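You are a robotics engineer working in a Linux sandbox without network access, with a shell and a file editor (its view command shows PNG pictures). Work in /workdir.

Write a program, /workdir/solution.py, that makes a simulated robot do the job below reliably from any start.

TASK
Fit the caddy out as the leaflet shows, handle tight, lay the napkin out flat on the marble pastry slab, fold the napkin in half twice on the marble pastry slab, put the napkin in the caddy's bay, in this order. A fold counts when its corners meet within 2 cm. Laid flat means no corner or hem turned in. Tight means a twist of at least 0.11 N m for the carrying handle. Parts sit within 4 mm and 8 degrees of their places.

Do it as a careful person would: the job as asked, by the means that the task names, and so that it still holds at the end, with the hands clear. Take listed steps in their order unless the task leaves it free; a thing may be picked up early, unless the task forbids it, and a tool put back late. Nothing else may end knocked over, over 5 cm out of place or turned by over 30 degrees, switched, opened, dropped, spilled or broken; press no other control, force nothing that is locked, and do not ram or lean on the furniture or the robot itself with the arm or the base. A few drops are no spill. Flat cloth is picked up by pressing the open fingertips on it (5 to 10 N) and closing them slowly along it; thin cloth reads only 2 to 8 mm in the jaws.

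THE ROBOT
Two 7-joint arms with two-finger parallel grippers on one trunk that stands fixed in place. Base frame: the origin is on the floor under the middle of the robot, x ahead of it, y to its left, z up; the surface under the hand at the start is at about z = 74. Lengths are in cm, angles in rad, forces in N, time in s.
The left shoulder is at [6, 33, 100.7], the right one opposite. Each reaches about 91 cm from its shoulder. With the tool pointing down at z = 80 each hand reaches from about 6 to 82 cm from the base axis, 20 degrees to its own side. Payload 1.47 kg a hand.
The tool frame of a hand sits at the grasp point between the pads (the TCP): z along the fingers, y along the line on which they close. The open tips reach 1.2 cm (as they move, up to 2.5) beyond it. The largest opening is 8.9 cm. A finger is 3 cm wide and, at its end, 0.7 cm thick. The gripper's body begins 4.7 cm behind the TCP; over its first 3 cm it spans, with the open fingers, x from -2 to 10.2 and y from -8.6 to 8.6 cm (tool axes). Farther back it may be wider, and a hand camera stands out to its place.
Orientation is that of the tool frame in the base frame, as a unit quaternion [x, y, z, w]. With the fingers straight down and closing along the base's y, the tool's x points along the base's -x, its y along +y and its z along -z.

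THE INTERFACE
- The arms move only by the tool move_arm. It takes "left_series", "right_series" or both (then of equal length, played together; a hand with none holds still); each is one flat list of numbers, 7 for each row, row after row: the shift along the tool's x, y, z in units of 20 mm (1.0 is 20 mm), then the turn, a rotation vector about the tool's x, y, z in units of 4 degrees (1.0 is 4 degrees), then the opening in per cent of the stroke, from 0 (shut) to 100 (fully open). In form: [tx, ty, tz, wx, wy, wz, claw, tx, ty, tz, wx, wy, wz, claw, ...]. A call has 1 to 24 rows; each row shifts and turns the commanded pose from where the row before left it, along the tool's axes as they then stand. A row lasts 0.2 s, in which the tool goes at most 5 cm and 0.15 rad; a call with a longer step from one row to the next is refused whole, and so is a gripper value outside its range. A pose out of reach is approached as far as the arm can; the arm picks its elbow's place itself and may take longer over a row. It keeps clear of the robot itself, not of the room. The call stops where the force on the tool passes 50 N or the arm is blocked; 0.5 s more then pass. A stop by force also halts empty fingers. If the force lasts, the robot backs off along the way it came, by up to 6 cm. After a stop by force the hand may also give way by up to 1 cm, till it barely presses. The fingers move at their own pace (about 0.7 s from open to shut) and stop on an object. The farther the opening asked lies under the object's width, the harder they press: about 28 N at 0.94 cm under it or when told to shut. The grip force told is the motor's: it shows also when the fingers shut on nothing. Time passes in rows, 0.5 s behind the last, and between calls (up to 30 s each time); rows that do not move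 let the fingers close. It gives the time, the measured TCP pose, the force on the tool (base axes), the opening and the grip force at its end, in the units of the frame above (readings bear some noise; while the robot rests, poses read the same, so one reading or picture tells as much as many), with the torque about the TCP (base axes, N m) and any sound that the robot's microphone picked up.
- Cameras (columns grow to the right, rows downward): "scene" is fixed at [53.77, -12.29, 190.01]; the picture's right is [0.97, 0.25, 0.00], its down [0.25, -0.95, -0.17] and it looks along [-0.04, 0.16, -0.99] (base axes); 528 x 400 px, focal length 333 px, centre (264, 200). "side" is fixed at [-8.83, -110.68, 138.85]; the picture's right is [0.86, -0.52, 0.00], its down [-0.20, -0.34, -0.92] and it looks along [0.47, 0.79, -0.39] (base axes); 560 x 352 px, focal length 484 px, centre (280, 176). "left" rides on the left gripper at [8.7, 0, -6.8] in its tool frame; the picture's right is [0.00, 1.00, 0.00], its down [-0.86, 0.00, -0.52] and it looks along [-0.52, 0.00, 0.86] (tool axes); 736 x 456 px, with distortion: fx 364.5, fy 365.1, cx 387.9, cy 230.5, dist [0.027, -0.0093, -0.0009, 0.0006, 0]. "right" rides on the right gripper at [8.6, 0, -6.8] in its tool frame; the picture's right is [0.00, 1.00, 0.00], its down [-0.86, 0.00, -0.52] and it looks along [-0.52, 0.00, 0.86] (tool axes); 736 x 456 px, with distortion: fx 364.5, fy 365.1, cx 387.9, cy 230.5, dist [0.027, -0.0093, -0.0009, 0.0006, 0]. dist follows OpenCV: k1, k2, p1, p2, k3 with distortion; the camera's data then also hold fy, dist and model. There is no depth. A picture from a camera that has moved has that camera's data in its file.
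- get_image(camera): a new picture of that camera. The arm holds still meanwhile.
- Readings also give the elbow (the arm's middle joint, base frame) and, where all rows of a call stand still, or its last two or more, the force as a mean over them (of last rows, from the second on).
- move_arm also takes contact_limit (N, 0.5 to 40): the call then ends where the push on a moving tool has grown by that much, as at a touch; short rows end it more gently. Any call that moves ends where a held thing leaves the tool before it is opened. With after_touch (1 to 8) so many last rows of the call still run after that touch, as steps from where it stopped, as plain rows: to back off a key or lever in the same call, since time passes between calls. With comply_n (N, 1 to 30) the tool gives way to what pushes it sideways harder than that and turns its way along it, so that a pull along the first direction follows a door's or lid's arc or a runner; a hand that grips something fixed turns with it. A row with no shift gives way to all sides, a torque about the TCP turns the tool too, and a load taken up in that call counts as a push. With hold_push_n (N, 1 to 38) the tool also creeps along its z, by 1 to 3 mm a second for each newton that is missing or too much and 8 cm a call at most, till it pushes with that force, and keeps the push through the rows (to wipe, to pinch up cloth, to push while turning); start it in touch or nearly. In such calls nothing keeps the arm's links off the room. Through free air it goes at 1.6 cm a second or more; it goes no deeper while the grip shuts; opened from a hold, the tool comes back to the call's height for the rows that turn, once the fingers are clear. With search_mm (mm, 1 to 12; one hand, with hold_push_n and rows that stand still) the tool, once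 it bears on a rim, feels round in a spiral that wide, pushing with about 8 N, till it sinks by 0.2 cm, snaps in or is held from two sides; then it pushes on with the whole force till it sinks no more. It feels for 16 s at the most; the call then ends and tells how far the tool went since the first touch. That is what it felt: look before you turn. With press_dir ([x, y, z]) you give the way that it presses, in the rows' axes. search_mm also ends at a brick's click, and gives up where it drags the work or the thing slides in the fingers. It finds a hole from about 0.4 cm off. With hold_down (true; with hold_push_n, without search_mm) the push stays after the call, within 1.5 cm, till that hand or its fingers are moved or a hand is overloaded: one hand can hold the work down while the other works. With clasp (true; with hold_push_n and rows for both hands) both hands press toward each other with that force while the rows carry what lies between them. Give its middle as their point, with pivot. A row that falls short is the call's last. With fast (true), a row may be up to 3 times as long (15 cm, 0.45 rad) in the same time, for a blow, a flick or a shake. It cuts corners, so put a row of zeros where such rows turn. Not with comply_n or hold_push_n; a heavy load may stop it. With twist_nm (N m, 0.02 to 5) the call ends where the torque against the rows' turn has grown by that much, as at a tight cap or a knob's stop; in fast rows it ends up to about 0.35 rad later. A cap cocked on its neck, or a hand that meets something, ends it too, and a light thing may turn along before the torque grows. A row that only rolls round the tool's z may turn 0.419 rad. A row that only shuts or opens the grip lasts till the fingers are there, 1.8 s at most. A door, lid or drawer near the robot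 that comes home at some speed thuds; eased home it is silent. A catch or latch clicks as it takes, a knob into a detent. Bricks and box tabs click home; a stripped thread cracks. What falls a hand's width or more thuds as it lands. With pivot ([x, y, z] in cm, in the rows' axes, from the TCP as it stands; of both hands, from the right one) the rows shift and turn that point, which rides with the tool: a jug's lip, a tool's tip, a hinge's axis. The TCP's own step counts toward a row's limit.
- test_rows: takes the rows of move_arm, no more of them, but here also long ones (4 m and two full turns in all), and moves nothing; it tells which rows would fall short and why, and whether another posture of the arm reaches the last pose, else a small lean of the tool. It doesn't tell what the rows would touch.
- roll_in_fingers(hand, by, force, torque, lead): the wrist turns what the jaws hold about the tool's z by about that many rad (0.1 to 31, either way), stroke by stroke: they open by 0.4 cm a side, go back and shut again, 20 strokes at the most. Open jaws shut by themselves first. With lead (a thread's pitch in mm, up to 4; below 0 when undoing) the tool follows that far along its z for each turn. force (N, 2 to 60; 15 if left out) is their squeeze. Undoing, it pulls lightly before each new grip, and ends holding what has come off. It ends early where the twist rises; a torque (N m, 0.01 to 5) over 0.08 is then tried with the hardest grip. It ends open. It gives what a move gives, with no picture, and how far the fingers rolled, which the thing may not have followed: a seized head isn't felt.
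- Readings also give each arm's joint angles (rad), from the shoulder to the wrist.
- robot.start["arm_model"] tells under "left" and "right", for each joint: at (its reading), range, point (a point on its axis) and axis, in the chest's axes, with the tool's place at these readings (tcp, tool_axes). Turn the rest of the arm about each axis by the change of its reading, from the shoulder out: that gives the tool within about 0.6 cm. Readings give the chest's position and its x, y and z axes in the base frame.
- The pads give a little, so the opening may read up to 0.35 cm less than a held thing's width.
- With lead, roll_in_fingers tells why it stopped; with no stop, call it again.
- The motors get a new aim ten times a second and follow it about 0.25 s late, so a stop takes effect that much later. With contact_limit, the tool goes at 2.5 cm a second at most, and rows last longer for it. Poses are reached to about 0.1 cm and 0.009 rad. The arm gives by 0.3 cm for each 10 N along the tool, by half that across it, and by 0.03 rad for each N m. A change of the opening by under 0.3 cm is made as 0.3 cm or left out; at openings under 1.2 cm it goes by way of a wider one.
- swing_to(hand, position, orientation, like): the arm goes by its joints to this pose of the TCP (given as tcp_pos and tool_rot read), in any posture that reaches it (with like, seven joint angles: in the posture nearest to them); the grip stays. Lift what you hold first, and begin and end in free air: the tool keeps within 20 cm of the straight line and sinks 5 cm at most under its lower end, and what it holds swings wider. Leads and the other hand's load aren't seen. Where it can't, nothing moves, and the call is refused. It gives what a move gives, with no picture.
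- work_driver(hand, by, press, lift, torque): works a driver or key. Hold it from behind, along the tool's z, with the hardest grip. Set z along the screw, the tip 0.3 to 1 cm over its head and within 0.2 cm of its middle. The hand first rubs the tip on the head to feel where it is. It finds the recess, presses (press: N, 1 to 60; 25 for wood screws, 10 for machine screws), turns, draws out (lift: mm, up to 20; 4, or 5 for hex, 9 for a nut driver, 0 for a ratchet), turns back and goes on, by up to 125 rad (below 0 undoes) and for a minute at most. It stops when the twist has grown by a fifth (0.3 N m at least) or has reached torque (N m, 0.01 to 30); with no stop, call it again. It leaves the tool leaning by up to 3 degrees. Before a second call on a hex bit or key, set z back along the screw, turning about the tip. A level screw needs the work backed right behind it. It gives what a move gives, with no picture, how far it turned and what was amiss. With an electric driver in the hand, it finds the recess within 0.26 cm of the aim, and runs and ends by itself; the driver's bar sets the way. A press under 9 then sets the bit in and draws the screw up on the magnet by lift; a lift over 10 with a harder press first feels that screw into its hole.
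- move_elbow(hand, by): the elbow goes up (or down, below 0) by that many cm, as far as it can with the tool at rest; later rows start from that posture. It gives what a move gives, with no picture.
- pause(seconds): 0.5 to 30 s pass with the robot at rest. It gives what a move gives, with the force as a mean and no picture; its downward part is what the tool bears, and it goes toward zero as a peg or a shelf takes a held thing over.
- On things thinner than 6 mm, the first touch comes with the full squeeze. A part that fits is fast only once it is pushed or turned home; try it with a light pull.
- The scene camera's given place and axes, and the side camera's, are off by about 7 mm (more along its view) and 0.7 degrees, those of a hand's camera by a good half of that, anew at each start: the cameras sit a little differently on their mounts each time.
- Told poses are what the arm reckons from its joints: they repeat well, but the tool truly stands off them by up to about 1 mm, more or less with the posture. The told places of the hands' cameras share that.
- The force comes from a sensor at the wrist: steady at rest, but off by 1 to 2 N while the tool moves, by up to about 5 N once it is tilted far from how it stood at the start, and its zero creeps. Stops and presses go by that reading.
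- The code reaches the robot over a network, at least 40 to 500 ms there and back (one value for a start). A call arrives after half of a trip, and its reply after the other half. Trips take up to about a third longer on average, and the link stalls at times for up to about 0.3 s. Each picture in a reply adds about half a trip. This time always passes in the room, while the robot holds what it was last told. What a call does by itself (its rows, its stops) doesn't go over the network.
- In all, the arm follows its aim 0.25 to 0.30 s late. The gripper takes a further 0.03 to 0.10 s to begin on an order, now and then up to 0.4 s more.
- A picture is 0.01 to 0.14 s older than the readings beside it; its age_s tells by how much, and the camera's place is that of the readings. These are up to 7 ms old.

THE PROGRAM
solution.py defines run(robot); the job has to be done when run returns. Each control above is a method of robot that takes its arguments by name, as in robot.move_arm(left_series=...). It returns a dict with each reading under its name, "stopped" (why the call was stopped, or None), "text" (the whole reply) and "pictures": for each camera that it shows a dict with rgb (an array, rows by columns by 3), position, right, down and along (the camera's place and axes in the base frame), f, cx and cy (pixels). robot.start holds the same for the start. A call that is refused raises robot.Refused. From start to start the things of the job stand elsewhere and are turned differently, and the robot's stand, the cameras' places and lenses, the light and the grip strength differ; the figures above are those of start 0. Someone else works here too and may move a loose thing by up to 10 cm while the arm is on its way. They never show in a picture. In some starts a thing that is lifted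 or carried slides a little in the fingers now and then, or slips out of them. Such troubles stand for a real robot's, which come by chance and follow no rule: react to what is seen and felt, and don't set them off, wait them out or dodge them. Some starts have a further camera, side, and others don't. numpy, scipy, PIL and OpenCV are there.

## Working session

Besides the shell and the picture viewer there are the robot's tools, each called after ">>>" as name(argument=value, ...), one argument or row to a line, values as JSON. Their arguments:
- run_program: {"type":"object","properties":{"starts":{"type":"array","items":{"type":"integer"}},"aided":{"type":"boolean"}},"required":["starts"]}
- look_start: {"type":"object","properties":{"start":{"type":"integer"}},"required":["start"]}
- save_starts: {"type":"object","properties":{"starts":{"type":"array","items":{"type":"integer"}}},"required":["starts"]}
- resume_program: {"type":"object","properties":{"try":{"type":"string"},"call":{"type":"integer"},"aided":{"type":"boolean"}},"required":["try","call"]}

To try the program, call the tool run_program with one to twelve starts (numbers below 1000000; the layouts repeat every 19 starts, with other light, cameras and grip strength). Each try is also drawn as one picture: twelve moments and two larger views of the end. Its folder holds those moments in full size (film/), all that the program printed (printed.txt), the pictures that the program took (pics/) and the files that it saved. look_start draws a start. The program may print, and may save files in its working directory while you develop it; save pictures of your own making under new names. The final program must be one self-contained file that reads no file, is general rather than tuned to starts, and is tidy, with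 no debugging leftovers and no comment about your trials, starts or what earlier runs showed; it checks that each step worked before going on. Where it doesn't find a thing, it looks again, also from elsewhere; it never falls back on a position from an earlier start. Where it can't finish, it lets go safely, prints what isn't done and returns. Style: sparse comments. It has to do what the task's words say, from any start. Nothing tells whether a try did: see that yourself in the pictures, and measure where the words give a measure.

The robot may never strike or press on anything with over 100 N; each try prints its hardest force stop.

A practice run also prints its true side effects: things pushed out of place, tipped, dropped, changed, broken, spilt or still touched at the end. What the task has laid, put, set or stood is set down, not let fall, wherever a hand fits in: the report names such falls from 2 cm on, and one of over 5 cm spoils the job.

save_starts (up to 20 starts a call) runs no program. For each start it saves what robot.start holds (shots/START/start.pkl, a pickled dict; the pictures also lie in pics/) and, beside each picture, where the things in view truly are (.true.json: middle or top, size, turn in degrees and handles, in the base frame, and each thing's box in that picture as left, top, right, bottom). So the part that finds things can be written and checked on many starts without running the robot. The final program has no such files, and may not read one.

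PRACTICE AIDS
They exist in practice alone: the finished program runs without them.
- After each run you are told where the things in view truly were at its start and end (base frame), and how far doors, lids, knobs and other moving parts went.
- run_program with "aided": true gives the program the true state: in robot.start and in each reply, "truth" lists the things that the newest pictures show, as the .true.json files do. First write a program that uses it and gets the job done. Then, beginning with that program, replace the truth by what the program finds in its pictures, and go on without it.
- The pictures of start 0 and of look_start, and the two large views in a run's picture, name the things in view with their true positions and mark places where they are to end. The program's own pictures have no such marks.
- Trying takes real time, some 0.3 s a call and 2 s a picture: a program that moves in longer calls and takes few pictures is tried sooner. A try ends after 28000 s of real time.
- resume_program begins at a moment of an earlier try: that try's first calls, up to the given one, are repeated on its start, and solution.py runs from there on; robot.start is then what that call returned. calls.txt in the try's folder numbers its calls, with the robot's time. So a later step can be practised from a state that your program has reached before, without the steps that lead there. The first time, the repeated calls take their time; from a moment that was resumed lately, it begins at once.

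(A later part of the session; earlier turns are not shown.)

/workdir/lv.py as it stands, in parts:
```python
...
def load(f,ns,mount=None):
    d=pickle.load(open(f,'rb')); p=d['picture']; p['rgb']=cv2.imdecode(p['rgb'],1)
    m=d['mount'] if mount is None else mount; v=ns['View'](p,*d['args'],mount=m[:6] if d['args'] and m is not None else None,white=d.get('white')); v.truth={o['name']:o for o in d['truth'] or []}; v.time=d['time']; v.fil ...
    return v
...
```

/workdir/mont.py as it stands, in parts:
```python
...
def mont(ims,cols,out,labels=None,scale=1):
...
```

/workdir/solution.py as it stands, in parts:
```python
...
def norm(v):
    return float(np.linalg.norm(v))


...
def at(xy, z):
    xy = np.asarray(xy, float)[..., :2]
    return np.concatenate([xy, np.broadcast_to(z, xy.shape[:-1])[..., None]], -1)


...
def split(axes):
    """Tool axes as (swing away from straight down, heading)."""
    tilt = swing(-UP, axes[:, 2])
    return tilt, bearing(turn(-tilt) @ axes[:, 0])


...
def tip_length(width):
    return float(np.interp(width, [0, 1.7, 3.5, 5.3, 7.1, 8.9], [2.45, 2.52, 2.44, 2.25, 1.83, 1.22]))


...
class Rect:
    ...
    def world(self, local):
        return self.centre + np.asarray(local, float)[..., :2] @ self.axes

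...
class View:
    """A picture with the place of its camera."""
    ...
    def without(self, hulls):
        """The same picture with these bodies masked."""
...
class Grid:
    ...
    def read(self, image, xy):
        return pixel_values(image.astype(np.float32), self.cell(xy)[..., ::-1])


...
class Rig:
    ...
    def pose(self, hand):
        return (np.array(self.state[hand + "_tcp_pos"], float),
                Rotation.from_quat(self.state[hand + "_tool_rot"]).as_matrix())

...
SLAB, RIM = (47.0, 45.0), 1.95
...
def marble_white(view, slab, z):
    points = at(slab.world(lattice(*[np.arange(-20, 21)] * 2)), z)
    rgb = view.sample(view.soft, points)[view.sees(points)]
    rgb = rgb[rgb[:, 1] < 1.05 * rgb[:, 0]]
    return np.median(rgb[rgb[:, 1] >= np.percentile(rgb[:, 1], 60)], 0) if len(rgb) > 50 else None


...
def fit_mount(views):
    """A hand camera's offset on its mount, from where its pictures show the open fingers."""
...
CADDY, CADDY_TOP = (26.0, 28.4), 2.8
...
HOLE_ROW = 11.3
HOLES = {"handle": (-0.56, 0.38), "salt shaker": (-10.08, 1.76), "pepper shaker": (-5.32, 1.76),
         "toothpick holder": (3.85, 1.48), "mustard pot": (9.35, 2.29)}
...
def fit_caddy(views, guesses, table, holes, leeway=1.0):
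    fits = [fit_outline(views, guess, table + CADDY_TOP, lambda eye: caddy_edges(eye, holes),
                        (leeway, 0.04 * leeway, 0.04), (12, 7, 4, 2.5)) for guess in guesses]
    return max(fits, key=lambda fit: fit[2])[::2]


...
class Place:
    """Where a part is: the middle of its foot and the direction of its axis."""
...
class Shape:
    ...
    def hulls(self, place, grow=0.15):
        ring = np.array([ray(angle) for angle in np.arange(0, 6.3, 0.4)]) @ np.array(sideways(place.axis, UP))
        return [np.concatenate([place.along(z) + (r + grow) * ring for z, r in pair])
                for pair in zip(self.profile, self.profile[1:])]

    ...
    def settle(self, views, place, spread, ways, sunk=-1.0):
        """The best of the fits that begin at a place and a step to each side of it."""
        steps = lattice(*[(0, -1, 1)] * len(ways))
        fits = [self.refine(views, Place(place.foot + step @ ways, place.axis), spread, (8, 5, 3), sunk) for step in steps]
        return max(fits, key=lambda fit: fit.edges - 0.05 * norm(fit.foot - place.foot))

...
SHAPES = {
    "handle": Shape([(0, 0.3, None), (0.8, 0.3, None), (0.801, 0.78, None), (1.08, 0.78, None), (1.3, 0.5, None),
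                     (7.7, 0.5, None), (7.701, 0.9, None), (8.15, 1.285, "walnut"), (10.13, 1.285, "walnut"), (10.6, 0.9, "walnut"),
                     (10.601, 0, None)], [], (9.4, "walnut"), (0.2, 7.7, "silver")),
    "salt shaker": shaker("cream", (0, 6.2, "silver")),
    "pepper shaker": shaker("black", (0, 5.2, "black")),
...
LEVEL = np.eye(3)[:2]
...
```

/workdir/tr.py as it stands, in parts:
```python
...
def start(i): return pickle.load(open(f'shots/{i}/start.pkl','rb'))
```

```bash
cd /workdir; for s in 1014 1019 1024 1015 1023; do echo $s; ls runs/067_start$s/pics | grep left.png | tr '\n' ' '; echo; done; cat runs/067_start1014/pics/068_left.json | head -c 900; cat mont.py | head -30
```

```text
1014
000_left.png 004_left.png 010_left.png 018_left.png 021_left.png 039_left.png 043_left.png 046_left.png 050_left.png 054_left.png 057_left.png 061_left.png 068_left.png 081_left.png 119_left.png 203_left.png 206_left.png 210_left.png 213_left.png 216_left.png 219_left.png 223_left.png 226_left.png 229_left.png 233_left.png 236_left.png 239_left.png 242_left.png 246_left.png 249_left.png 252_left.png 255_left.png 259_left.png 262_left.png 265_left.png 268_left.png 272_left.png 275_left.png 278_left.png 281_left.png 285_left.png 288_left.png 291_left.png 294_left.png 298_left.png 301_left.png 304_left.png 
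1019
000_left.png 004_left.png 010_left.png 018_left.png 021_left.png 041_left.png 044_left.png 048_left.png 052_left.png 060_left.png 072_left.png 118_left.png 199_left.png 203_left.png 206_left.png 209_left.png 212_left.png 216_left.png 224_left.png 227_left.png 230_left.png 233_left.png 237_left.png 240_left.png 253_left.png 257_left.png 260_left.png 263_left.png 266_left.png 270_left.png 276_left.png 287_left.png 323_left.png 372_left.png 382_left.png 385_left.png 388_left.png 391_left.png 394_left.png 397_left.png 407_left.png 410_left.png 419_left.png 422_left.png 425_left.png 429_left.png 432_left.png 435_left.png 443_left.png 446_left.png 450_left.png 453_left.png 456_left.png 459_left.png 467_left.png 470_left.png 474_left.png 477_left.png 480_left.png 483_left.png 491_left.png 494_left.png 497_left.png 501_left.png 504_left.png 507_left.png 515_left.png 518_left.png 521_left.png 524_left.png 528_left.png 
1024
000_left.png 004_left.png 010_left.png 018_left.png 022_left.png 040_left.png 044_left.png 047_left.png 051_left.png 059_left.png 072_left.png 110_left.png 188_left.png 191_left.png 195_left.png 198_left.png 201_left.png 205_left.png 216_left.png 219_left.png 222_left.png 226_left.png 229_left.png 233_left.png 242_left.png 246_left.png 249_left.png 252_left.png 255_left.png 260_left.png 268_left.png 272_left.png 275_left.png 278_left.png 281_left.png 286_left.png 294_left.png 298_left.png 301_left.png 304_left.png 307_left.png 312_left.png 320_left.png 323_left.png 327_left.png 330_left.png 333_left.png 337_left.png 346_left.png 349_left.png 352_left.png 355_left.png 358_left.png 363_left.png 371_left.png 374_left.png 377_left.png 381_left.png 384_left.png 388_left.png 397_left.png 400_left.png 403_left.png 406_left.png 409_left.png 413_left.png 422_left.png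 425_left.png 
1015
000_left.png 004_left.png 010_left.png 018_left.png 021_left.png 039_left.png 043_left.png 046_left.png 050_left.png 057_left.png 070_left.png 108_left.png 117_left.png 123_left.png 126_left.png 129_left.png 133_left.png 136_left.png 140_left.png 147_left.png 153_left.png 159_left.png 162_left.png 166_left.png 169_left.png 172_left.png 175_left.png 185_left.png 188_left.png 195_left.png 201_left.png 204_left.png 212_left.png 219_left.png 222_left.png 228_left.png 239_left.png 245_left.png 249_left.png 255_left.png 261_left.png 265_left.png 271_left.png 277_left.png 281_left.png 443_left.png 522_left.png 525_left.png 546_left.png 561_left.png 
1023
000_left.png 004_left.png 010_left.png 018_left.png 021_left.png 039_left.png 043_left.png 046_left.png 050_left.png 057_left.png 074_left.png 077_left.png 084_left.png 091_left.png 094_left.png 1005_left.png 1011_left.png 1014_left.png 1018_left.png 1021_left.png 1024_left.png 1027_left.png 1032_left.png 1035_left.png 1038_left.png 1041_left.png 1044_left.png 1047_left.png 104_left.png 1050_left.png 1053_left.png 1056_left.png 1059_left.png 1062_left.png 1065_left.png 1068_left.png 1071_left.png 1074_left.png 1077_left.png 1081_left.png 1084_left.png 1087_left.png 108_left.png 1090_left.png 1093_left.png 1096_left.png 1099_left.png 1102_left.png 1105_left.png 1108_left.png 1111_left.png 1114_left.png 1117_left.png 111_left.png 1120_left.png 1123_left.png 1126_left.png 1129_left.png 1132_left.png 1135_left.png 1139_left.png 1142_left.png 1145_left.png 114_left.png 118_left.png 121_left.png 129_left.png 140_left.png 174_left.png 244_left.png 247_left.png 250_left.png 253_left.png 256_left.png 260_left.png 267_left.png 278_left.png 311_left.png 378_left.png 381_left.png 384_left.png 387_left.png 391_left.png 394_left.png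 401_left.png 412_left.png 444_left.png 511_left.png 514_left.png 517_left.png 520_left.png 523_left.png 526_left.png 533_left.png 544_left.png 576_left.png 684_left.png 687_left.png 690_left.png 693_left.png 696_left.png 700_left.png 707_left.png 717_left.png 749_left.png 842_left.png 845_left.png 848_left.png 851_left.png 854_left.png 857_left.png 864_left.png 875_left.png 906_left.png 
{"position": [66.19, 12.88, 96.05], "right": [-0.3845, -0.9231, 0.007], "down": [-0.7893, 0.3326, 0.5162], "along": [-0.4788, 0.1929, -0.8565], "f": 364.5, "cx": 387.9, "cy": 230.5, "fy": 365.1, "dist": [0.027, -0.0093, -0.0009, 0.0006, 0], "model": "radial", "age_s": 0.035}import sys,cv2,numpy as np
def mont(ims,cols,out,labels=None,scale=1):
    h=max(i.shape[0] for i in ims); w=max(i.shape[1] for i in ims)
    rows=(len(ims)+cols-1)//cols
    M=np.zeros((rows*h,cols*w,3),np.uint8)
    for k,i in enumerate(ims):
        if i.ndim==2: i=cv2.cvtColor(i,cv2.COLOR_GRAY2BGR)
        r,c=divmod(k,cols); M[r*h:r*h+i.shape[0],c*w:c*w+i.shape[1]]=i
        if labels: cv2.putText(M,str(labels[k]),(c*w+4,r*h+18),0,0.6,(0,255,255),2)
    if scale!=1: M=cv2.resize(M,None,fx=scale,fy=scale,interpolation=cv2.INTER_AREA if scale<1 else cv2.INTER_CUBIC)
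    cv2.imwrite(out,M)
if __name__=='__main__':
    out=sys.argv[1]; cols=int(sys.argv[2]); sc=float(sys.argv[3]); fs=sys.argv[4:]
    mont([cv2.imread(f) for f in fs],cols,out,[f.split('/')[-1][:-4] if len(fs)>1 else '' for f in fs],sc)
```

```bash
cd /workdir; python - <<'E'
import cv2
from mont import mont
L=[(1014,'057'),(1014,'061'),(1014,'068'),(1014,'081'),(1019,'060'),(1019,'072'),(1019,'118'),(1024,'059'),(1024,'072'),(1024,'110'),(1015,'070'),(1015,'108')]
ims=[cv2.imread(f'runs/067_start{s}/pics/{n}_left.png')[60:456,190:590] for s,n in L]
mont(ims,4,'m.png',[f'{s}_{n}' for s,n in L],1.0)
E
sed -n '/^class View/,/^class Rig/p' src/core.py | head -150; cat src/main.py; grep -n "mount" src/*.py | grep -v "_0[0-9][0-9]" | grep -v exp
```

```text
class View:
    """A picture with the place of its camera."""

    def __init__(self, picture, hand=None, pose=None, width=None, mount=None, white=None):
        self.rgb = np.asarray(picture["rgb"])
        self.hand, self.pose, self.width, self.white = hand, pose, width, white
        axes = np.array([picture["right"], picture["down"], picture["along"]], float).T
        self.told = (np.array(picture["position"], float), Rotation.from_matrix(axes).as_matrix())
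        self.focal = np.array([picture["f"], picture.get("fy", picture["f"])], float)
        self.centre = np.array([picture["cx"], picture["cy"]], float) - 0.5
        self.dist = np.array(picture.get("dist", np.zeros(5)), float)
        self.correct(np.zeros(6) if mount is None else mount)
        self.clear = np.ones(self.rgb.shape[:2], np.float32)
        if pose is not None:
            half, tip = width / 2, tip_length(width) + 0.3
            for side in (-1, 1):
                corners = [(x, side * y, z) for x in (-1.8, 1.8)
                           for y, z in ((half - 0.2, tip), (half + 1.2, tip), (half - 0.2, -4.7),
                                        (half + 2.4, tip - 4.2), (half + 4.4, -4.7))]
                self.hide(pose[0] + np.array(corners) @ pose[1].T)

    def correct(self, mount):
        origin, axes = self.told
        self.origin, self.axes = origin + axes @ mount[:3], axes @ turn(mount[3:])
        return self

    def hide(self, points):
        cv2.fillConvexPoly(self.clear, cv2.convexHull(self.project(points).round().astype(np.int32)), 0)

    def without(self, hulls):
        """The same picture with these bodies masked."""
        view = copy.copy(self)
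        view.clear = self.clear.copy()
        for points in hulls:
            if ((points - self.origin) @ self.axes[:, 2]).min() > 1:
                view.hide(points)
        return view

    def _distort(self, x, y):
        k1, k2, p1, p2, k3 = self.dist
        x, y = np.clip(x, -9, 9), np.clip(y, -9, 9)
        r2 = np.minimum(x * x + y * y, 2.5)
        gain = 1 + r2 * (k1 + r2 * (k2 + r2 * k3))
        return (x * gain + 2 * p1 * x * y + p2 * (r2 + 2 * x * x),
                y * gain + p1 * (r2 + 2 * y * y) + 2 * p2 * x * y)

    def project(self, points):
        local = (np.asarray(points, float) - self.origin) @ self.axes
        depth = np.maximum(local[..., 2], 1e-3)
        x, y = self._distort(local[..., 0] / depth, local[..., 1] / depth)
        return np.stack([x, y], -1) * self.focal + self.centre

    def sample(self, image, points):
        return pixel_values(image, self.project(points))

    def sees(self, points):
        return self.sample(self.clear, points) > 0.99

    @cached_property
    def soft(self):
        return cv2.GaussianBlur(self.rgb.astype(np.float32), (0, 0), 0.8) + 4

    @cached_property
    def paints(self):
        """How much each pixel looks like each of the things' surfaces, from 0 to 1."""
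        red, light, blue = np.moveaxis(np.log(self.soft / np.float32(self.white)), -1, 0)
        red, blue = red - light, blue - light
        walnut = ramp(red + 0.6 * blue, 0.09, 0.16) * ramp(light, -0.45, -0.7)
        return {"silver": ramp(blue, -0.2, -0.08) * ramp(red, 0.14, 0.07) * ramp(light, -1.3, -0.9),
                "cream": ramp(light, -0.95, -0.65) * ramp(blue, -0.48, -0.33),
                "black": ramp(light, -0.85, -1.25) * (1 - walnut * ramp(blue, -0.35, -0.25)),
                "green": ramp(red + 0.38 * blue, -0.04, -0.12) * ramp(red, 0.17, 0.1),
                "yellow": ramp(blue, -0.42, -0.62) * ramp(red, 0.07, 0.13) * ramp(red + 0.4 * blue, 0.05, 0.0),
                "walnut": walnut, "dark": ramp(light, -0.6, -1.0)}


class Grid:
    """A level map: rows run along x, columns along y."""

    def __init__(self, centre, half, step, z):
        self.step, self.z = step, z
        self.corner = np.asarray(centre[:2], float) - half
        self.shape = tuple(int(round(n)) + 1 for n in 2 * np.broadcast_to(half, 2) / step)
        self.xy = self.place(np.moveaxis(np.indices(self.shape), 0, -1))
        self.points = at(self.xy, z)

    def place(self, cells):
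        return self.corner + np.asarray(cells, float) * self.step

    def cell(self, xy):
        return (np.asarray(xy, float)[..., :2] - self.corner) / self.step

    def read(self, image, xy):
        return pixel_values(image.astype(np.float32), self.cell(xy)[..., ::-1])


def fit_edges(views, curves, spread, reaches=(6, 3.5, 2.5)):
    """Shifts a model onto the edges in the pictures; gives the shift and the share of edges found in place.

    curves(view, shift) gives the edge points in sight as a function of the shift, and their directions.
    Each picture may also be off by about a pixel as a whole.
    """
    count, spread = len(spread), np.array(spread, float)
    x = np.zeros(count + 2 * len(views))
    for reach in reaches:
        steps, slopes, gaps, weights, total = np.arange(-reach, reach + 0.1, 0.5), [], [], [], 0
        for index, view in enumerate(views):
            points, ways = curves(view, x[:count] * spread)
            pixels = view.project(points(x[:count] * spread))
            normals = unit(view.project(points(x[:count] * spread) + 0.01 * ways) - pixels)[:, ::-1] * (-1, 1)
            slope, own = np.zeros((len(pixels), len(x))), slice(count + 2 * index, count + 2 * index + 2)
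            for i, nudge in enumerate(0.01 * np.eye(count)):
                slope[:, i] = 100 * ((view.project(points((x[:count] + nudge) * spread)) - pixels) * normals).sum(1)
            slope[:, own] = 0.6 * normals
            probes = (pixels + 0.6 * x[own])[:, None] + steps[:, None] * normals[:, None]
            ahead, behind = (pixel_values(view.soft, probes + side * normals[:, None]) for side in (1, -1))
            change = (ahead - behind) / (ahead + behind + 1).mean(1, keepdims=True)
            change = 2 * np.linalg.norm(2 * change - change[..., 1:2] * (1.6, 1.3, 1.6), axis=-1)
            peak = np.argmax(change * np.exp(-0.7 * (steps / reach) ** 2), 1)
            strength = change[np.arange(len(peak)), peak]
            near = np.maximum(change - 0.7 * strength[:, None], 0) * (abs(steps - steps[peak, None]) < 2.1) + 1e-9
            seen = pixel_values(view.clear, probes).min(1) > 0.99
            slopes.append(slope)
            gaps.append(near @ steps / near.sum(1) + slope @ x)
            weights.append(seen * ramp(strength, 0.05, 0.14))
            total += seen.sum()
        slopes, gaps, weights = map(np.concatenate, (slopes, gaps, weights))
        for _ in range(8):
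            misfit = slopes @ x - gaps
            trust = 0.5 * weights / (1 + (misfit / (0.25 * reach)) ** 2)
            x = np.linalg.solve(slopes.T * trust @ slopes + np.eye(len(x)), slopes.T * trust @ gaps)
    return x[:count] * spread, float(weights @ ramp(abs(misfit), 1.6, 0.8) / max(total, 20))


# ---------------------------------------------------------------- robot

class Rig:
# ---------------------------------------------------------------- the job

def run(robot):
    rig = Rig(robot)
    room = Room(rig)
    to_do = ["fit the caddy out", "lay out, fold and stow the napkin", "look the caddy over"]
    try:
        slab, views = survey(rig, room)
        fitter = Fitter(rig, room, slab, views)
        for step in (fitter.fit_out, Napkin(rig, room, slab, fitter).do, fitter.fit_out):
            step()
            to_do.pop(0)
        rig.report("the job is done")
    except Exception as trouble:
        rig.report(f"stopped, as {trouble}; not done: {'; '.join(to_do)}")
    for hand in HANDS:
        with suppress(*TROUBLES):
            room.park(hand)
src/core.py:151:    def __init__(self, picture, hand=None, pose=None, width=None, mount=None, white=None):
src/core.py:159:        self.correct(np.zeros(6) if mount is None else mount)
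src/core.py:169:    def correct(self, mount):
src/core.py:171:        self.origin, self.axes = origin + axes @ mount[:3], axes @ turn(mount[3:])
src/core.py:290:        self.mount, self.white = {}, {}
src/core.py:349:            hand = camera, self.pose(camera), self.width(camera), self.mount.get(camera)
src/dbg.py:22:    pickle.dump(dict(picture=pic, args=args, mount=self.mount.get(camera), white=self.white.get(camera), table=self.table, truth=reply.get('truth'), time=self.state['time_s']), open('view_%03d_%s.pkl' % (NPIC[0], camera), 'wb'))
src/res.py:1:STATE = {'mount': {'right': [0.2564309644541883, -0.06558710085740241, 0.3661531568534772, -0.007938833684099096, -0.003221157110301029, -0.0038185978762039293]}, 'white': {'right': [190.60174560546875, 175.87261962890625, 157.5568389892578]}, 'table': 74.04192222222223, 'truth': {'table caddy': {'centre': [49.7, 17.4, 75.9], 'yaw': -173.0}, 'salt shaker': {'centre': [47.1, 45.4, 78.3], 'yaw': 26.0}, 'pepper shaker': {'centre': [29.7, 27.0, 78.3], 'yaw': -6.0}, 'toothpick holder': {'centre': [54.3, 36.6, 78.1], 'yaw': -55.0}, 'mustard pot': {'centre': [40.3, 42.1, 77.1], 'yaw': 21.0}, 'mustard pot lid': {'centre': [48.0, 36.5, 76.3], 'yaw': -90.0}, 'carrying handle': {'centre': [54.0, 42.7, 81.1], 'yaw': -90.0}, 'napkin': {'centre': [46.3, -20.3, 74.1]}, 'marble pastry slab': {'top': [49.5, -19.5, 74.0], 'yaw': 90.0}, "caddy's bay": {'top': [49.4, 20.3, 75.6], 'yaw': -173.0}, 'small maple board': {'centre': [43.5, 25.5, 74.5], 'yaw': -90.0}, 'handle block': {'centre': [54.0, 42.7, 75.8], 'yaw': -90.0}, 'caddy leaflet': {'centre': [80.42, 13.99, 87.3], 'yaw': -89.29}}, 'start': {'chest position': [0.01, 0.0, 100.7], 'arm_model': {'left': {'at': [1.25332, -0.7182, -0.69516, 2.14484, -0.4379, 1.5879, -2.45777], 'range': [[-3.05433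, 3.05433], [-2.02458, 2.05949], [-3.05433, 3.05433], [-0.05236, 3.15905], [-3.05433, 3.05433], [-1.65806, 3.10669], [-3.05433, 3.05433]], 'point': [[6.0, 33.0, 0.0], [6.0, 33.0, 0.0], [-0.02, 51.32, 22.06], [4.12, 49.48, 24.71], [32.62, 30.41, 32.27], [32.62, 30.41, 32.27], [38.51, 25.63, 22.56]], 'axis': [[0.0, 0.0, -1.0], [0.95, 0.3122, 0.0], [0.2055, -0.6252, -0.753], [0.5789, 0.698, -0.4215], [-0.7742, 0.6328, -0.0155], [0.6328, 0.7743, 0.0028], [-0.0006, -0.0031, 1.0]], 'slides': [False, False, False, False, False, False, False], 'tcp': [38.52, 25.68, 7.58], 'tool_axes': [[-1.0, 0.0014, -0.0006], [0.0014, 1.0, 0.0031], [0.0006, 0.0031, -1.0]]}, 'right': {'at': [0.88837, -0.31189, -0.22585, 2.04081, -0.07173, 1.40324, -2.46091], 'range': [[-3.05433, 3.05433], [-2.02458, 2.05949], [-3.05433, 3.05433], [-0.05236, 3.15905], [-3.05433, 3.05433], [-1.65806, 3.10669], [-3.05433, 3.05433]], 'point': [[6.0, -33.0, 0.0], [6.0, -33.0, 0.0], [0.33, -39.98, 27.89], [4.32, -36.94, 29.46], [31.81, -15.19, 31.45], [31.81, -15.19, 31.45], [37.73, -10.38, 21.76]], 'axis': [[0.0, 0.0, 1.0], [-0.7761, 0.6306, 0.0], [-0.1935, -0.2381, 0.9518], [-0.622, 0.78, 0.0687], [0.7641, 0.6238, -0.1645], [-0.6326, 0.7745, -0.0019], [0.0029, -0.0001, -1.0]], 'slides': [False, False, False, False, False, False, False], 'tcp': [37.77, -10.38, 6.78], 'tool_axes': [[-1.0, -0.0042, -0.0029], [-0.0042, 1.0, -0.0001], [0.0029, -0.0001, -1.0]]}}}}
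src/res.py:5:    rig.mount = {k: np.array(v) for k, v in STATE['mount'].items()}; rig.white = {k: np.array(v) for k, v in STATE['white'].items()}; rig.table = STATE['table']
src/room.py:157:    """Finds how a camera sits on its mount, with bare marble behind the fingers."""
src/room.py:164:        rig.mount[hand] = fit_mount(views)
src/room.py:165:        if rig.mount[hand] is not None:
src/room.py:193:        view.correct(np.zeros(6) if rig.mount.get(view.hand) is None else rig.mount[view.hand])
src/survey.py:125:def fit_mount(views):
src/survey.py:126:    """A hand camera's offset on its mount, from where its pictures show the open fingers."""
src/survey.py:132:    def outline(mount):
src/survey.py:133:        view.correct(mount)
```

View /workdir/m.png

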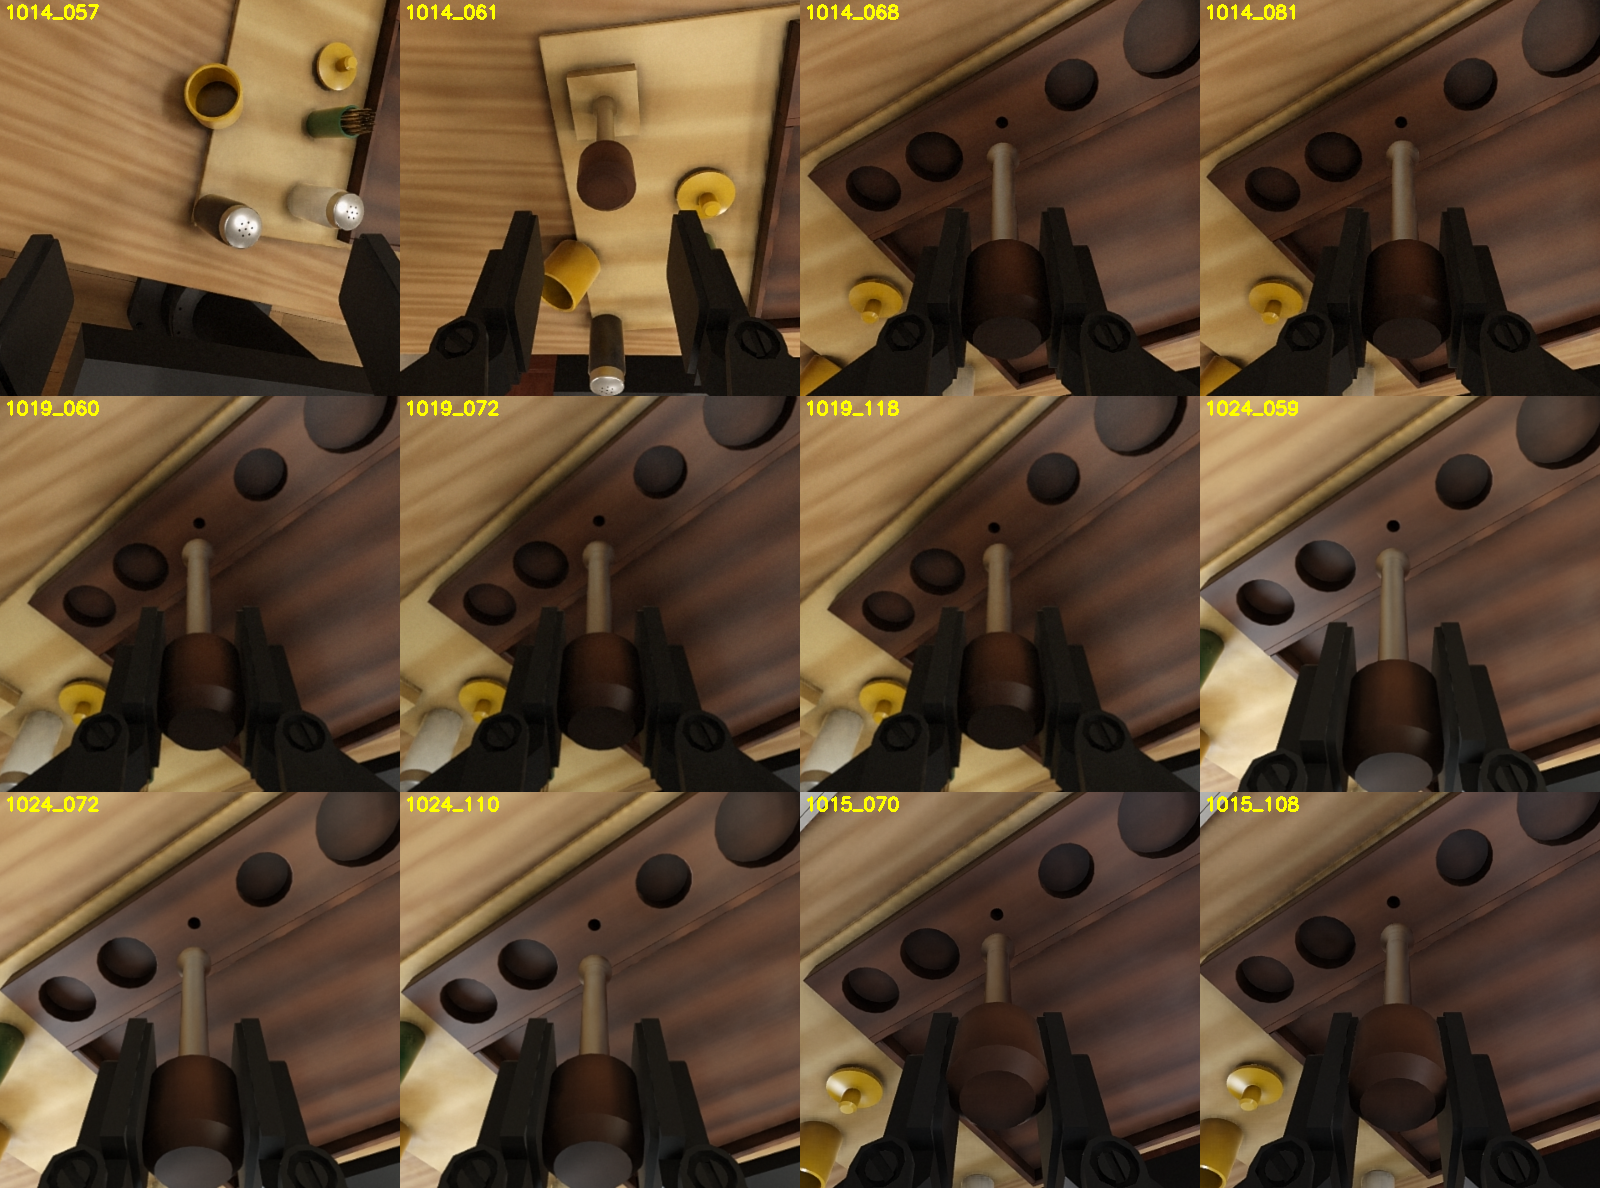

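```bash
cd /workdir; sed -n 150,205p src/room.py; sed -n 120,164p src/survey.py; cat t5.py | head -40; ls shots | head -30 | tr '\n' ' '; sed -n 57,130p runs/067_start1014/calls.txt | awk '{printf "%s:%s:%s ", $1,$2,substr($4,1,5)}'
```

```text
            score, cost = np.minimum(np.minimum.outer(margin0, margin1), apart - 1.0), np.add.outer(cost0, cost1)
        score = np.minimum(score, score / (1 + stiffness * cost))
        best = np.unravel_index(np.argmax(score - 2 * cost), score.shape)
        return float(score[best]), {hand: option[2][i] for hand, option, i in zip(grips, options, best)}


def calibrate(rig, hand, spot):
    """Finds how a camera sits on its mount, with bare marble behind the fingers."""
    for heading in rig.outward(hand, spot) + np.array([0.0, 0.5]):
        views = []
        for height in (21, 14):
            position = at(spot + 0.25 * height * ray(heading), rig.table + height)
            rig.go(hand, (*rig.in_reach(hand, position, tool(heading, 0.4)), 100))
            views.append(rig.look(hand))
        rig.mount[hand] = fit_mount(views)
        if rig.mount[hand] is not None:
            return


def survey(rig, room):
    """Finds the slab, the leaflet and the table's height, and calibrates the cameras on the way."""
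    for shift in ((0, 0), (10, 0), (0, 12), (0, -12)):
        spots = {hand: rig.shoulder[hand][:2] * (1, 0.75) + (43, 0) + shift for hand in HANDS}
        rig.move([{hand: rig.above(hand, 34, 100) for hand in HANDS},
                  {hand: rig.over(hand, spots[hand], 52, (-10, 0)) for hand in HANDS}])
        views = [rig.look(camera) for camera in ("left", "right", "scene")]
        slab, bare = find_slab(views, rig.table)
        if slab:
            break
    else:
        raise Failed("the marble slab was not found")
    rig.move([{hand: rig.over(hand, spots[hand] * (1, 0.6) + (27, 10), 44, (-36, spots[hand][1] / 2)) for hand in HANDS}])
    views += [rig.look(hand) for hand in HANDS]
    rig.move([{hand: rig.parked(hand) for hand in HANDS}])
    for hand in HANDS:
        calibrate(rig, hand, bare)
        if hand == "right":
            rig.go(hand, (at(bare, rig.table + 5), tool(rig.outward(hand, bare))))
            if rig.go(hand, (at(bare, rig.table - 1), None), step=0.4, contact_limit=2):
                rig.call("pause", seconds=0.5)
                rig.table = rig.pose(hand)[0][2] - tip_length(rig.width(hand)) + 0.03 * rig.force(hand)[2]
        rig.go(hand, rig.above(hand, 16), rig.parked(hand))
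    for view in views:
        view.correct(np.zeros(6) if rig.mount.get(view.hand) is None else rig.mount[view.hand])
    slab = refine_slab([view for view in views if view.hand], slab, rig.table)
    for view in views:
        white = marble_white(view, slab, rig.table)
        view.white = rig.white.setdefault(view.hand or "scene", np.array([215.0, 205, 190]) if white is None else white)
    room.brink = Rect(slab.world((0, -SLAB[1] / 2 - RIM)), slab.angle - np.pi / 2)
    leaflet = find_leaflet(views, slab, rig.table)
    if leaflet is None:
        raise Failed("the leaflet was not found")
    for level in range(1, 5):
        room.add(f"leaflet {level}", Rect(leaflet.centre, leaflet.angle, (LEAFLET[0] * (1.25 - level / 4), LEAFLET[1])),
                 rig.table + LEAFLET_HEIGHT * level / 4, 0.3)
    return slab, views
FINGER_EDGES = [((0.9, 4.471, 1.191), (-1.0, 4.471, 1.185), 24), ((-1.543, 4.471, 0.6), (-1.559, 4.471, -1.8), 24),
                ((1.503, 5.02, 1.091), (1.503, 4.72, 1.091), 8), ((1.503, 5.184, -0.1), (1.503, 5.184, 0.9), 16)]
MOUNT_SPREAD = np.array([0.25, 0.25, 0.7, 0.0045, 0.0045, 0.0045])


def fit_mount(views):
    """A hand camera's offset on its mount, from where its pictures show the open fingers."""
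    view, grey = views[-1], np.mean([view.rgb for view in views], (0, 3)).astype(np.float32)
    points = np.concatenate([np.linspace(a, b, count) for a, b, count in FINGER_EDGES])
    ways = np.concatenate([[np.subtract(b, a)] * count for a, b, count in FINGER_EDGES])
    points, ways = np.concatenate([points, points * (1, -1, 1)]), np.concatenate([ways, ways * (-1, 1, -1)])

    def outline(mount):
        view.correct(mount)
        first, second = (view.project(view.pose[0] + p @ view.pose[1].T) for p in (points, points + 0.01 * ways))
        return first, unit(second - first)[:, ::-1] * (-1, 1)

    soft = cv2.GaussianBlur(np.log(grey + 8), (0, 0), 2.5)
    shifts = lattice(*[np.arange(-60, 61, 3)] * 2)[:, None]
    found = []
    for depth in np.arange(-1.9, 2.0, 0.2):
        pixels, out = outline(np.array([0, 0, depth, 0, 0, 0]))
        step = pixel_values(soft, pixels + shifts + 4 * out) - pixel_values(soft, pixels + shifts - 4 * out)
        score = np.tanh(step).mean(1)
        found.append((score.max(), depth, pixels + shifts[score.argmax()], out))
    _, depth, pixels, out = max(found, key=lambda item: item[0])
    x = np.array([0.1, 0.1, depth / MOUNT_SPREAD[2], 0, 0, 0, 0])
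    for reach in (8, 4, 3):
        steps = np.arange(-reach, reach + 0.1, 0.25)
        profile = pixel_values(grey, pixels[:, None] + steps[:, None] * out[:, None])
        slope = ndimage.gaussian_filter1d(profile, 3, axis=1, order=1, mode="nearest")
        weight = np.maximum(slope - 0.5 * slope.max(1, keepdims=True), 0) + 1e-9
        edges = pixels + (weight @ steps / weight.sum(1))[:, None] * out
        usable = (pixels[:, 1] < grey.shape[0] - reach - 3) & (slope.max(1) > 0.7)

        def misfit(x):
            gaps = ((outline(x[:6] * MOUNT_SPREAD)[0] - edges) * out).sum(1) + 0.2 * x[6]
            return np.concatenate([gaps[usable], 0.3 * x])

        fit = least_squares(misfit, x, loss="soft_l1", f_scale=0.3)
        x = fit.x
        pixels, out = outline(x[:6] * MOUNT_SPREAD)
    return x[:6] * MOUNT_SPREAD if usable.mean() > 0.7 and np.median(abs(fit.fun)) < 0.4 else None


import sys,os,time; from tr import *; from fake import Fake
src=open('solution.py').read(); os.chdir('/tmp'); ns={}; exec(compile(src,'solution.py','exec'),ns); globals().update(ns); os.chdir('/workdir')
TN={'handle':'carrying handle','lid':'mustard pot lid'}
for i in map(int,sys.argv[1:]):
    T=truth(i); rob=Fake(start(i)); rig=Rig(rob); room=Room(rig); ns['LOG']=open(os.devnull,'w'); slab=Rect(T['marble pastry slab']['top'],0,SLAB)
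    L=T.get('caddy leaflet')
    if L:
        for level in range(1,5): room.add(f"leaflet {level}", Rect(L['centre'], np.radians(L['yaw']+90), (LEAFLET[0] * (1.25 - level / 4), LEAFLET[1])), 74+ LEAFLET_HEIGHT * level / 4, 0.3)
    rig.move([{h:rig.parked(h) for h in HANDS}])
    f=Fitter.__new__(Fitter); f.rig,f.room,f.slab,f.hand,f.places,f.seated,f.top=rig,room,slab,'left',{},set(),76.8; c=T['table caddy']; f.note_caddy(Rect(c['centre'],np.radians(c['yaw']),CADDY))
    for n,sh in SHAPES.items():
        o=T.get(TN.get(n,n))
        if o is None: continue
        t=np.radians(o['tilt']); ax=np.array([0,np.sin(t),np.cos(t)]) if i!=18 else np.array([np.sin(t),0,np.cos(t)]); f.note(n,Place(np.array(o['centre'])-ax*sh.height/2,ax))
    out=[]; t0=time.time()
    for n in list(f.places):
        p=f.places[n]; rob.thick=0
        try: pose,op=f.grasp(n,p,COCKS)[2:]
        except Failed as e: out.append(str(e)); continue
        gm=room.margins('left',pose[0][None],pose[1][None],finger_shape(op),[n])[0]
        room.reach('left',(pose[0]+6*UP,pose[1]),grip=percent(op)); rob.thick=GRASPS[n][1]; rig.go('left',(*pose,0)); held=f.held(p); _,m,q=f.setting(n,held,f.seat(n).foot,f.top)
        tr=[]; _go=rig.go; rig.go=lambda h,*w,**k:(tr.extend(w),_go(h,*w,**k))[1]
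        f.carry(n,held,(q[0]+3.7*UP,q[1])); rig.go=_go; rig.go('left',q); f.seated.add(n); f.note(n,f.seat(n)); rig.go('left',(q[0]+6*UP,))
        out.append('%s l%.0f g%.1f o%.1f m%.1f up%.0f'%(n[:3],np.degrees(norm(split(pose[1])[0])),gm,op-GRASPS[n][1],m,tr[0][0][2]-pose[0][2]))
    print(i,' | '.join(out),'cpu%.1f'%(time.time()-t0))
0 1 10 11 12 13 14 15 16 17 18 2 3 4 5 6 7 8 9 57:89.9:move_ 58:91.9:move_ 59:94.0:move_ 60:95.7:move_ 61:97.4:move_ 62:98.2:move_ 63:99.5:move_ 64:101.0:move_ 65:102.2:pause 66:102.4:get_i 67:104.0:move_ 68:106.0:move_ 69:108.1:move_ 70:109.8:move_ 71:111.5:move_ 72:112.3:move_ 73:113.6:move_ 74:115.3:move_ 75:117.4:move_ 76:118.7:move_ 77:120.0:move_ 78:122.1:move_ 79:123.4:move_ 80:124.7:move_ 81:126.8:move_ 82:128.1:move_ 83:129.4:move_ 84:131.5:move_ 85:132.8:move_ 86:134.1:move_ 87:136.2:move_ 88:137.5:move_ 89:138.8:move_ 90:140.9:move_ 91:142.2:move_ 92:143.8:move_ 93:145.8:move_ 94:147.1:move_ 95:148.7:move_ 96:149.8:pause 97:150.0:get_i 98:151.7:move_ 99:153.9:move_ 100:155.9:move_ 101:157.6:move_ 102:159.3:move_ 103:160.2:move_ 104:161.5:move_ 105:163.3:move_ 106:165.3:move_ 107:166.6:move_ 108:168.5:move_ 109:170.6:move_ 110:172.2:move_ 111:173.9:move_ 112:174.8:move_ 113:176.1:move_ 114:178.3:move_ 115:180.3:move_ 116:182.0:move_ 117:183.7:move_ 118:184.6:move_ 119:186.1:move_ 120:188.3:move_ 121:190.4:move_ 122:192.1:move_ 123:193.8:move_ 124:194.7:move_ 125:196.1:move_ 126:197.8:move_ 127:199.9:move_ 128:201.2:move_ 129:202.5:move_ 130:204.6:move_ 
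```

```bash
cd /workdir; cat > rp.py <<'E'
import sys,json,glob,os,cv2,numpy as np,pickle
exec(compile(open(os.environ.get('SOL','solution.py')).read(),'solution.py','exec'))
st=pickle.load(open('shots/0/start.pkl','rb')); p=st['pictures']['left']
R0=Rotation.from_quat(st['left_tool_rot']).as_matrix(); C0=Rotation.from_matrix(np.array([p['right'],p['down'],p['along']]).T).as_matrix()
RC=R0.T@C0; PC=R0.T@(np.array(p['position'])-st['left_tcp_pos'])
def view(d,n,width=8.88,mount=None,white=None):
    j=json.load(open(f'{d}/pics/{n}_left.json')); j['rgb']=cv2.imread(f'{d}/pics/{n}_left.png')[...,::-1].copy()
    C=Rotation.from_matrix(np.array([j['right'],j['down'],j['along']]).T).as_matrix(); R=C@RC.T
    return View(j,'left',(np.array(j['position'])-R@PC,R),width,mount,white)
def names(d): return sorted([os.path.basename(f).split('_')[0] for f in glob.glob(d+'/pics/*_left.json')],key=int)
def setup(d,slabc):
    N=names(d); m=fit_mount([view(d,N[3]),view(d,N[4])])
    w=None
    for n in (N[3],N[1]):
        if w is None: w=marble_white(view(d,n,mount=m),Rect(slabc,0,SLAB),74.0)
    return N,m,w
T={1013:((39.5,20.5,-86),(48.2,45.9),(44.5,-19.5)),1014:((47.2,14.4,-84),(54.9,40.1),(49.5,-24.5)),1015:((48.4,14.5,-90),(58.8,39.3),(54.5,-24.5)),1016:((35.1,9.3,0),(47.3,38.5),(44.5,-24.5)),
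1017:((44.9,5.1,20),(54.6,36.3),(49.5,-29.5)),1018:((48.3,10.1,-94),(60.4,34),(54.5,-29.5)),1019:((40.6,22.9,-80),(46.8,49),(44.5,-14.5)),1020:((38.2,18.2,-92),(49.3,42.7),(44.5,-19.5)),
1021:((38.6,19.2,13),(49,47.7),(44.5,-14.5)),1022:((53.6,9.5,94),(63.8,38.7),(59.5,-24.5)),1023:((40.4,9.4,-81),(46.9,35.5),(44.5,-29.5)),1024:((39.2,23.1,-87),(48.3,48.4),(44.5,-14.5))}
np.set_printoptions(precision=2,suppress=True,linewidth=200)
E
cat > r1.py <<'E'
from rp import *
for s in map(int,sys.argv[1:]):
    d=f'runs/067_start{s}'; c,h,sl=T[s]; N,m,w=setup(d,sl)
    print(s,'mount',None if m is None else m*[1,1,1,100,100,100])
    k=[i for i,n in enumerate(N) if i>6 and norm(view(d,n).pose[0][:2]-h)<2.5 and view(d,n).pose[0][2]<92][0]
    v=view(d,N[k],4.4,m,w); P,R=v.pose; sh=SHAPES['handle']
    pl=sh.settle([v],Place(at(np.array(h),75.8)),(0.3,0.04,0.002),0.35*LEVEL,0.75)
    print('  take',N[k],'tcp-true',R.T@at(P[:2]-h,0),'fit-true (tool)',R.T@(pl.foot-at(np.array(h),75.8)),'e %.2f'%pl.edges)
    ang=np.radians(c[2]); cad=Rect(c[:2],ang,CADDY); hole=at(cad.world((HOLES['handle'][0],HOLE_ROW)),76.8)
    for n in N[k+1:k+4]:
        v=view(d,n,2.55,m,w); P,R=v.pose
        if norm(P[:2]-hole[:2])>4: break
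        ex=Place(P+R@[0,0,tip_length(2.6)+6.8],-R[:,2])
        p=sh.settle([v],ex,(0.25,0.03,0.02),0.25*R.T[:1])
        vv=v.without(sh.hulls(p)); cf,share=fit_caddy([vv],[cad],74.0,list(HOLES),0.35); hf=at(cf.world((HOLES['handle'][0],HOLE_ROW)),76.8)
        print('  insp',n,'foot',R.T@(p.foot-P),'axis',R.T@p.axis*100,'e %.2f'%p.edges,'| hole fit',R.T@(hf-P),'true',R.T@(hole-P),'%.2f'%share,'tilt',np.degrees(split(R)[0]))
E
(python r1.py 1014 1019 1024 1015 1013 1016 > o1.txt 2>&1 &) ; python r1.py 1017 1018 1020 1021 1022 1023 > o2.txt 2>&1; sleep 2; cat o1.txt o2.txt
```

```text
1017 mount [-0.06 -0.06 -0.64 -0.6  -0.04  0.26]
  take 050 tcp-true [ 0.29 -0.04  0.  ] fit-true (tool) [-0.08  0.   -0.02] e 0.90
  insp 058 foot [-0.01 -0.08  9.29] axis [ -0.82   0.87 -99.99] e 0.98 | hole fit [-0.21  0.06 12.58] true [-0.29  0.25 12.58] 0.84 tilt [-0.44  0.34  0.  ]
  insp 070 foot [ 0.07 -0.04  9.29] axis [ -1.74   0.42 -99.98] e 0.96 | hole fit [ 0.   -0.09 12.55] true [-0.08  0.13 12.55] 0.84 tilt [-0.29  0.4   0.  ]
  insp 087 foot [ 0.15 -0.28  9.28] axis [ -0.94   1.78 -99.98] e 0.22 | hole fit [ 0.02  0.13 15.46] true [-0.29  0.19 15.46] 0.74 tilt [ 0.57  0.06 -0.  ]
1018 mount [-0.18 -0.06  0.18  0.36  0.39 -0.06]
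  take 050 tcp-true [-0.29  0.18  0.  ] fit-true (tool) [-0.14  0.05 -0.01] e 0.75
  insp 058 foot [-0.    0.08  9.27] axis [ -0.92  -0.9  -99.99] e 0.63 | hole fit [-0.12  0.02 12.42] true [-0.09 -0.12 12.42] 0.91 tilt [-0.45  0.1   0.  ]
  insp 075 foot [0.21 0.01 9.28] axis [ -1.55   0.24 -99.99] e 0.41 | hole fit [-0.06  0.03 15.23] true [-0.1  -0.17 15.23] 0.88 tilt [ 0.09 -0.39  0.  ]
1020 mount [-0.07  0.2  -0.56  0.24  0.14 -0.11]
  take 050 tcp-true [0.11 0.16 0.  ] fit-true (tool) [ 0.   -0.   -0.02] e 0.89
  insp 057 foot [-0.09 -0.06  9.28] axis [  -0.73    0.59 -100.  ] e 0.94 | hole fit [-0.01  0.   12.41] true [ 0.02  0.05 12.42] 0.94 tilt [-0.2   0.29  0.  ]
  insp 070 foot [-0.11  0.04  9.28] axis [  -0.37   -0.55 -100.  ] e 0.94 | hole fit [-0.09 -0.04 12.43] true [ 0.03 -0.03 12.43] 0.93 tilt [-0.44  0.56  0.  ]
  insp 087 foot [ 0.13 -0.3   9.27] axis [ -2.32  -0.17 -99.97] e 0.26 | hole fit [-0.03 -0.03 15.54] true [ 0.08  0.31 15.54] 0.92 tilt [-0.26 -0.23  0.  ]
1021 mount [0.21 0.27 0.27 0.48 0.84 0.64]
Traceback (most recent call last):
  File "/workdir/r1.py", line 5, in <module>
    k=[i for i,n in enumerate(N) if i>6 and norm(view(d,n).pose[0][:2]-h)<2.5 and view(d,n).pose[0][2]<92][0]
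      ~~~~~~~~~~~~~~~~~~~~~~~~~~~~~~~~~~~~~~~~~~~~~~~~~~~~~~~~~~~~~~~~~~~~~~~~~~~~~~~~~~~~~~~~~~~~~~~~~~~~^^^
IndexError: list index out of range
```

```bash
cd /workdir; cat o1.txt
```

```text
1014 mount [-0.15  0.25 -0.4   0.09 -0.9   0.6 ]
  take 061 tcp-true [-0.14 -0.19 -0.  ] fit-true (tool) [-0.24 -0.08 -0.02] e 0.91
  insp 068 foot [-0.02 -0.02  9.28] axis [   0.32    0.05 -100.  ] e 0.55 | hole fit [ 0.01 -0.14 12.49] true [ 0.22 -0.13 12.49] 0.93 tilt [-0.5   0.06  0.  ]
  insp 081 foot [ 0.08 -0.05  9.29] axis [  -0.9     0.38 -100.  ] e 0.54 | hole fit [ 0.03 -0.19 12.44] true [ 0.19 -0.14 12.44] 0.91 tilt [-0.77  0.42  0.  ]
  insp 119 foot [-0.5   0.05  9.28] axis [  1.95   1.22 -99.97] e 0.55 | hole fit [-0.09  0.01 12.46] true [ 0.27  0.03 12.46] 0.92 tilt [-0.55  0.06  0.  ]
1019 mount [-0.16  0.2  -0.38  0.39  0.56  0.21]
  take 052 tcp-true [-0.35  0.13  0.  ] fit-true (tool) [-0.17  0.1  -0.  ] e 0.77
  insp 060 foot [ 0.06 -0.07  9.29] axis [  3.1    0.91 -99.95] e 0.58 | hole fit [-0.2  -0.02 12.52] true [-0.18 -0.23 12.52] 0.81 tilt [-0.23 -0.35  0.  ]
  insp 072 foot [-0.07 -0.02  9.29] axis [  -0.35    0.26 -100.  ] e 0.72 | hole fit [-0.08 -0.02 12.58] true [ 0.01 -0.23 12.58] 0.81 tilt [-0.35 -0.23  0.  ]
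  insp 118 foot [-0.2  -0.02  9.28] axis [  1.59   0.61 -99.99] e 0.68 | hole fit [-0.52 -0.32 12.57] true [-0.08 -0.26 12.57] 0.80 tilt [-0.31 -0.18  0.  ]
1024 mount [ 0.01 -0.11  0.78  0.65  0.86  0.05]
  take 051 tcp-true [-0.08  0.06  0.  ] fit-true (tool) [-0.04 -0.11 -0.02] e 0.89
  insp 059 foot [-0.19 -0.09  9.28] axis [  1.56   1.17 -99.98] e 0.81 | hole fit [-0.08 -0.13 12.44] true [ 0.05 -0.02 12.44] 0.90 tilt [-0.01 -0.14  0.  ]
  insp 072 foot [-0.2  -0.01  9.28] axis [  1.93   0.06 -99.98] e 0.88 | hole fit [-0.22 -0.08 12.56] true [ 0.12  0.03 12.56] 0.88 tilt [-0.14  0.16  0.  ]
  insp 110 foot [-0.57  0.04  9.28] axis [   0.56   -0.22 -100.  ] e 0.87 | hole fit [-0.32 -0.07 12.59] true [ 0.19  0.11 12.59] 0.89 tilt [-0.14  0.17  0.  ]
1015 mount [-0.01 -0.02  0.7   0.06  0.07  0.53]
  take 050 tcp-true [-0.25 -0.04  0.  ] fit-true (tool) [-0.18  0.08 -0.01] e 0.90
  insp 057 foot [-0.07 -0.06  9.28] axis [ -0.89   2.32 -99.97] e 0.66 | hole fit [-0.19 -0.06 12.48] true [-0.06 -0.14 12.48] 0.92 tilt [-0.45  0.07  0.  ]
  insp 070 foot [0.24 0.02 9.29] axis [ -1.23   0.06 -99.99] e 0.61 | hole fit [-0.01 -0.1  12.83] true [ 0.13 -0.21 12.83] 0.93 tilt [-0.35 -0.05  0.  ]
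  insp 108 foot [-0.09 -0.03  9.28] axis [  -0.06    0.08 -100.  ] e 0.27 | hole fit [ 0.68 -0.28 12.89] true [ 0.27 -0.13 12.89] 0.93 tilt [-0.44  0.63  0.  ]
1013 mount [-0.24 -0.   -0.82  0.03 -0.05 -0.05]
Traceback (most recent call last):
  File "/workdir/r1.py", line 5, in <module>
    k=[i for i,n in enumerate(N) if i>6 and norm(view(d,n).pose[0][:2]-h)<2.5 and view(d,n).pose[0][2]<92][0]
      ~~~~~~~~~~~~~~~~~~~~~~~~~~~~~~~~~~~~~~~~~~~~~~~~~~~~~~~~~~~~~~~~~~~~~~~~~~~~~~~~~~~~~~~~~~~~~~~~~~~~^^^
IndexError: list index out of range
```

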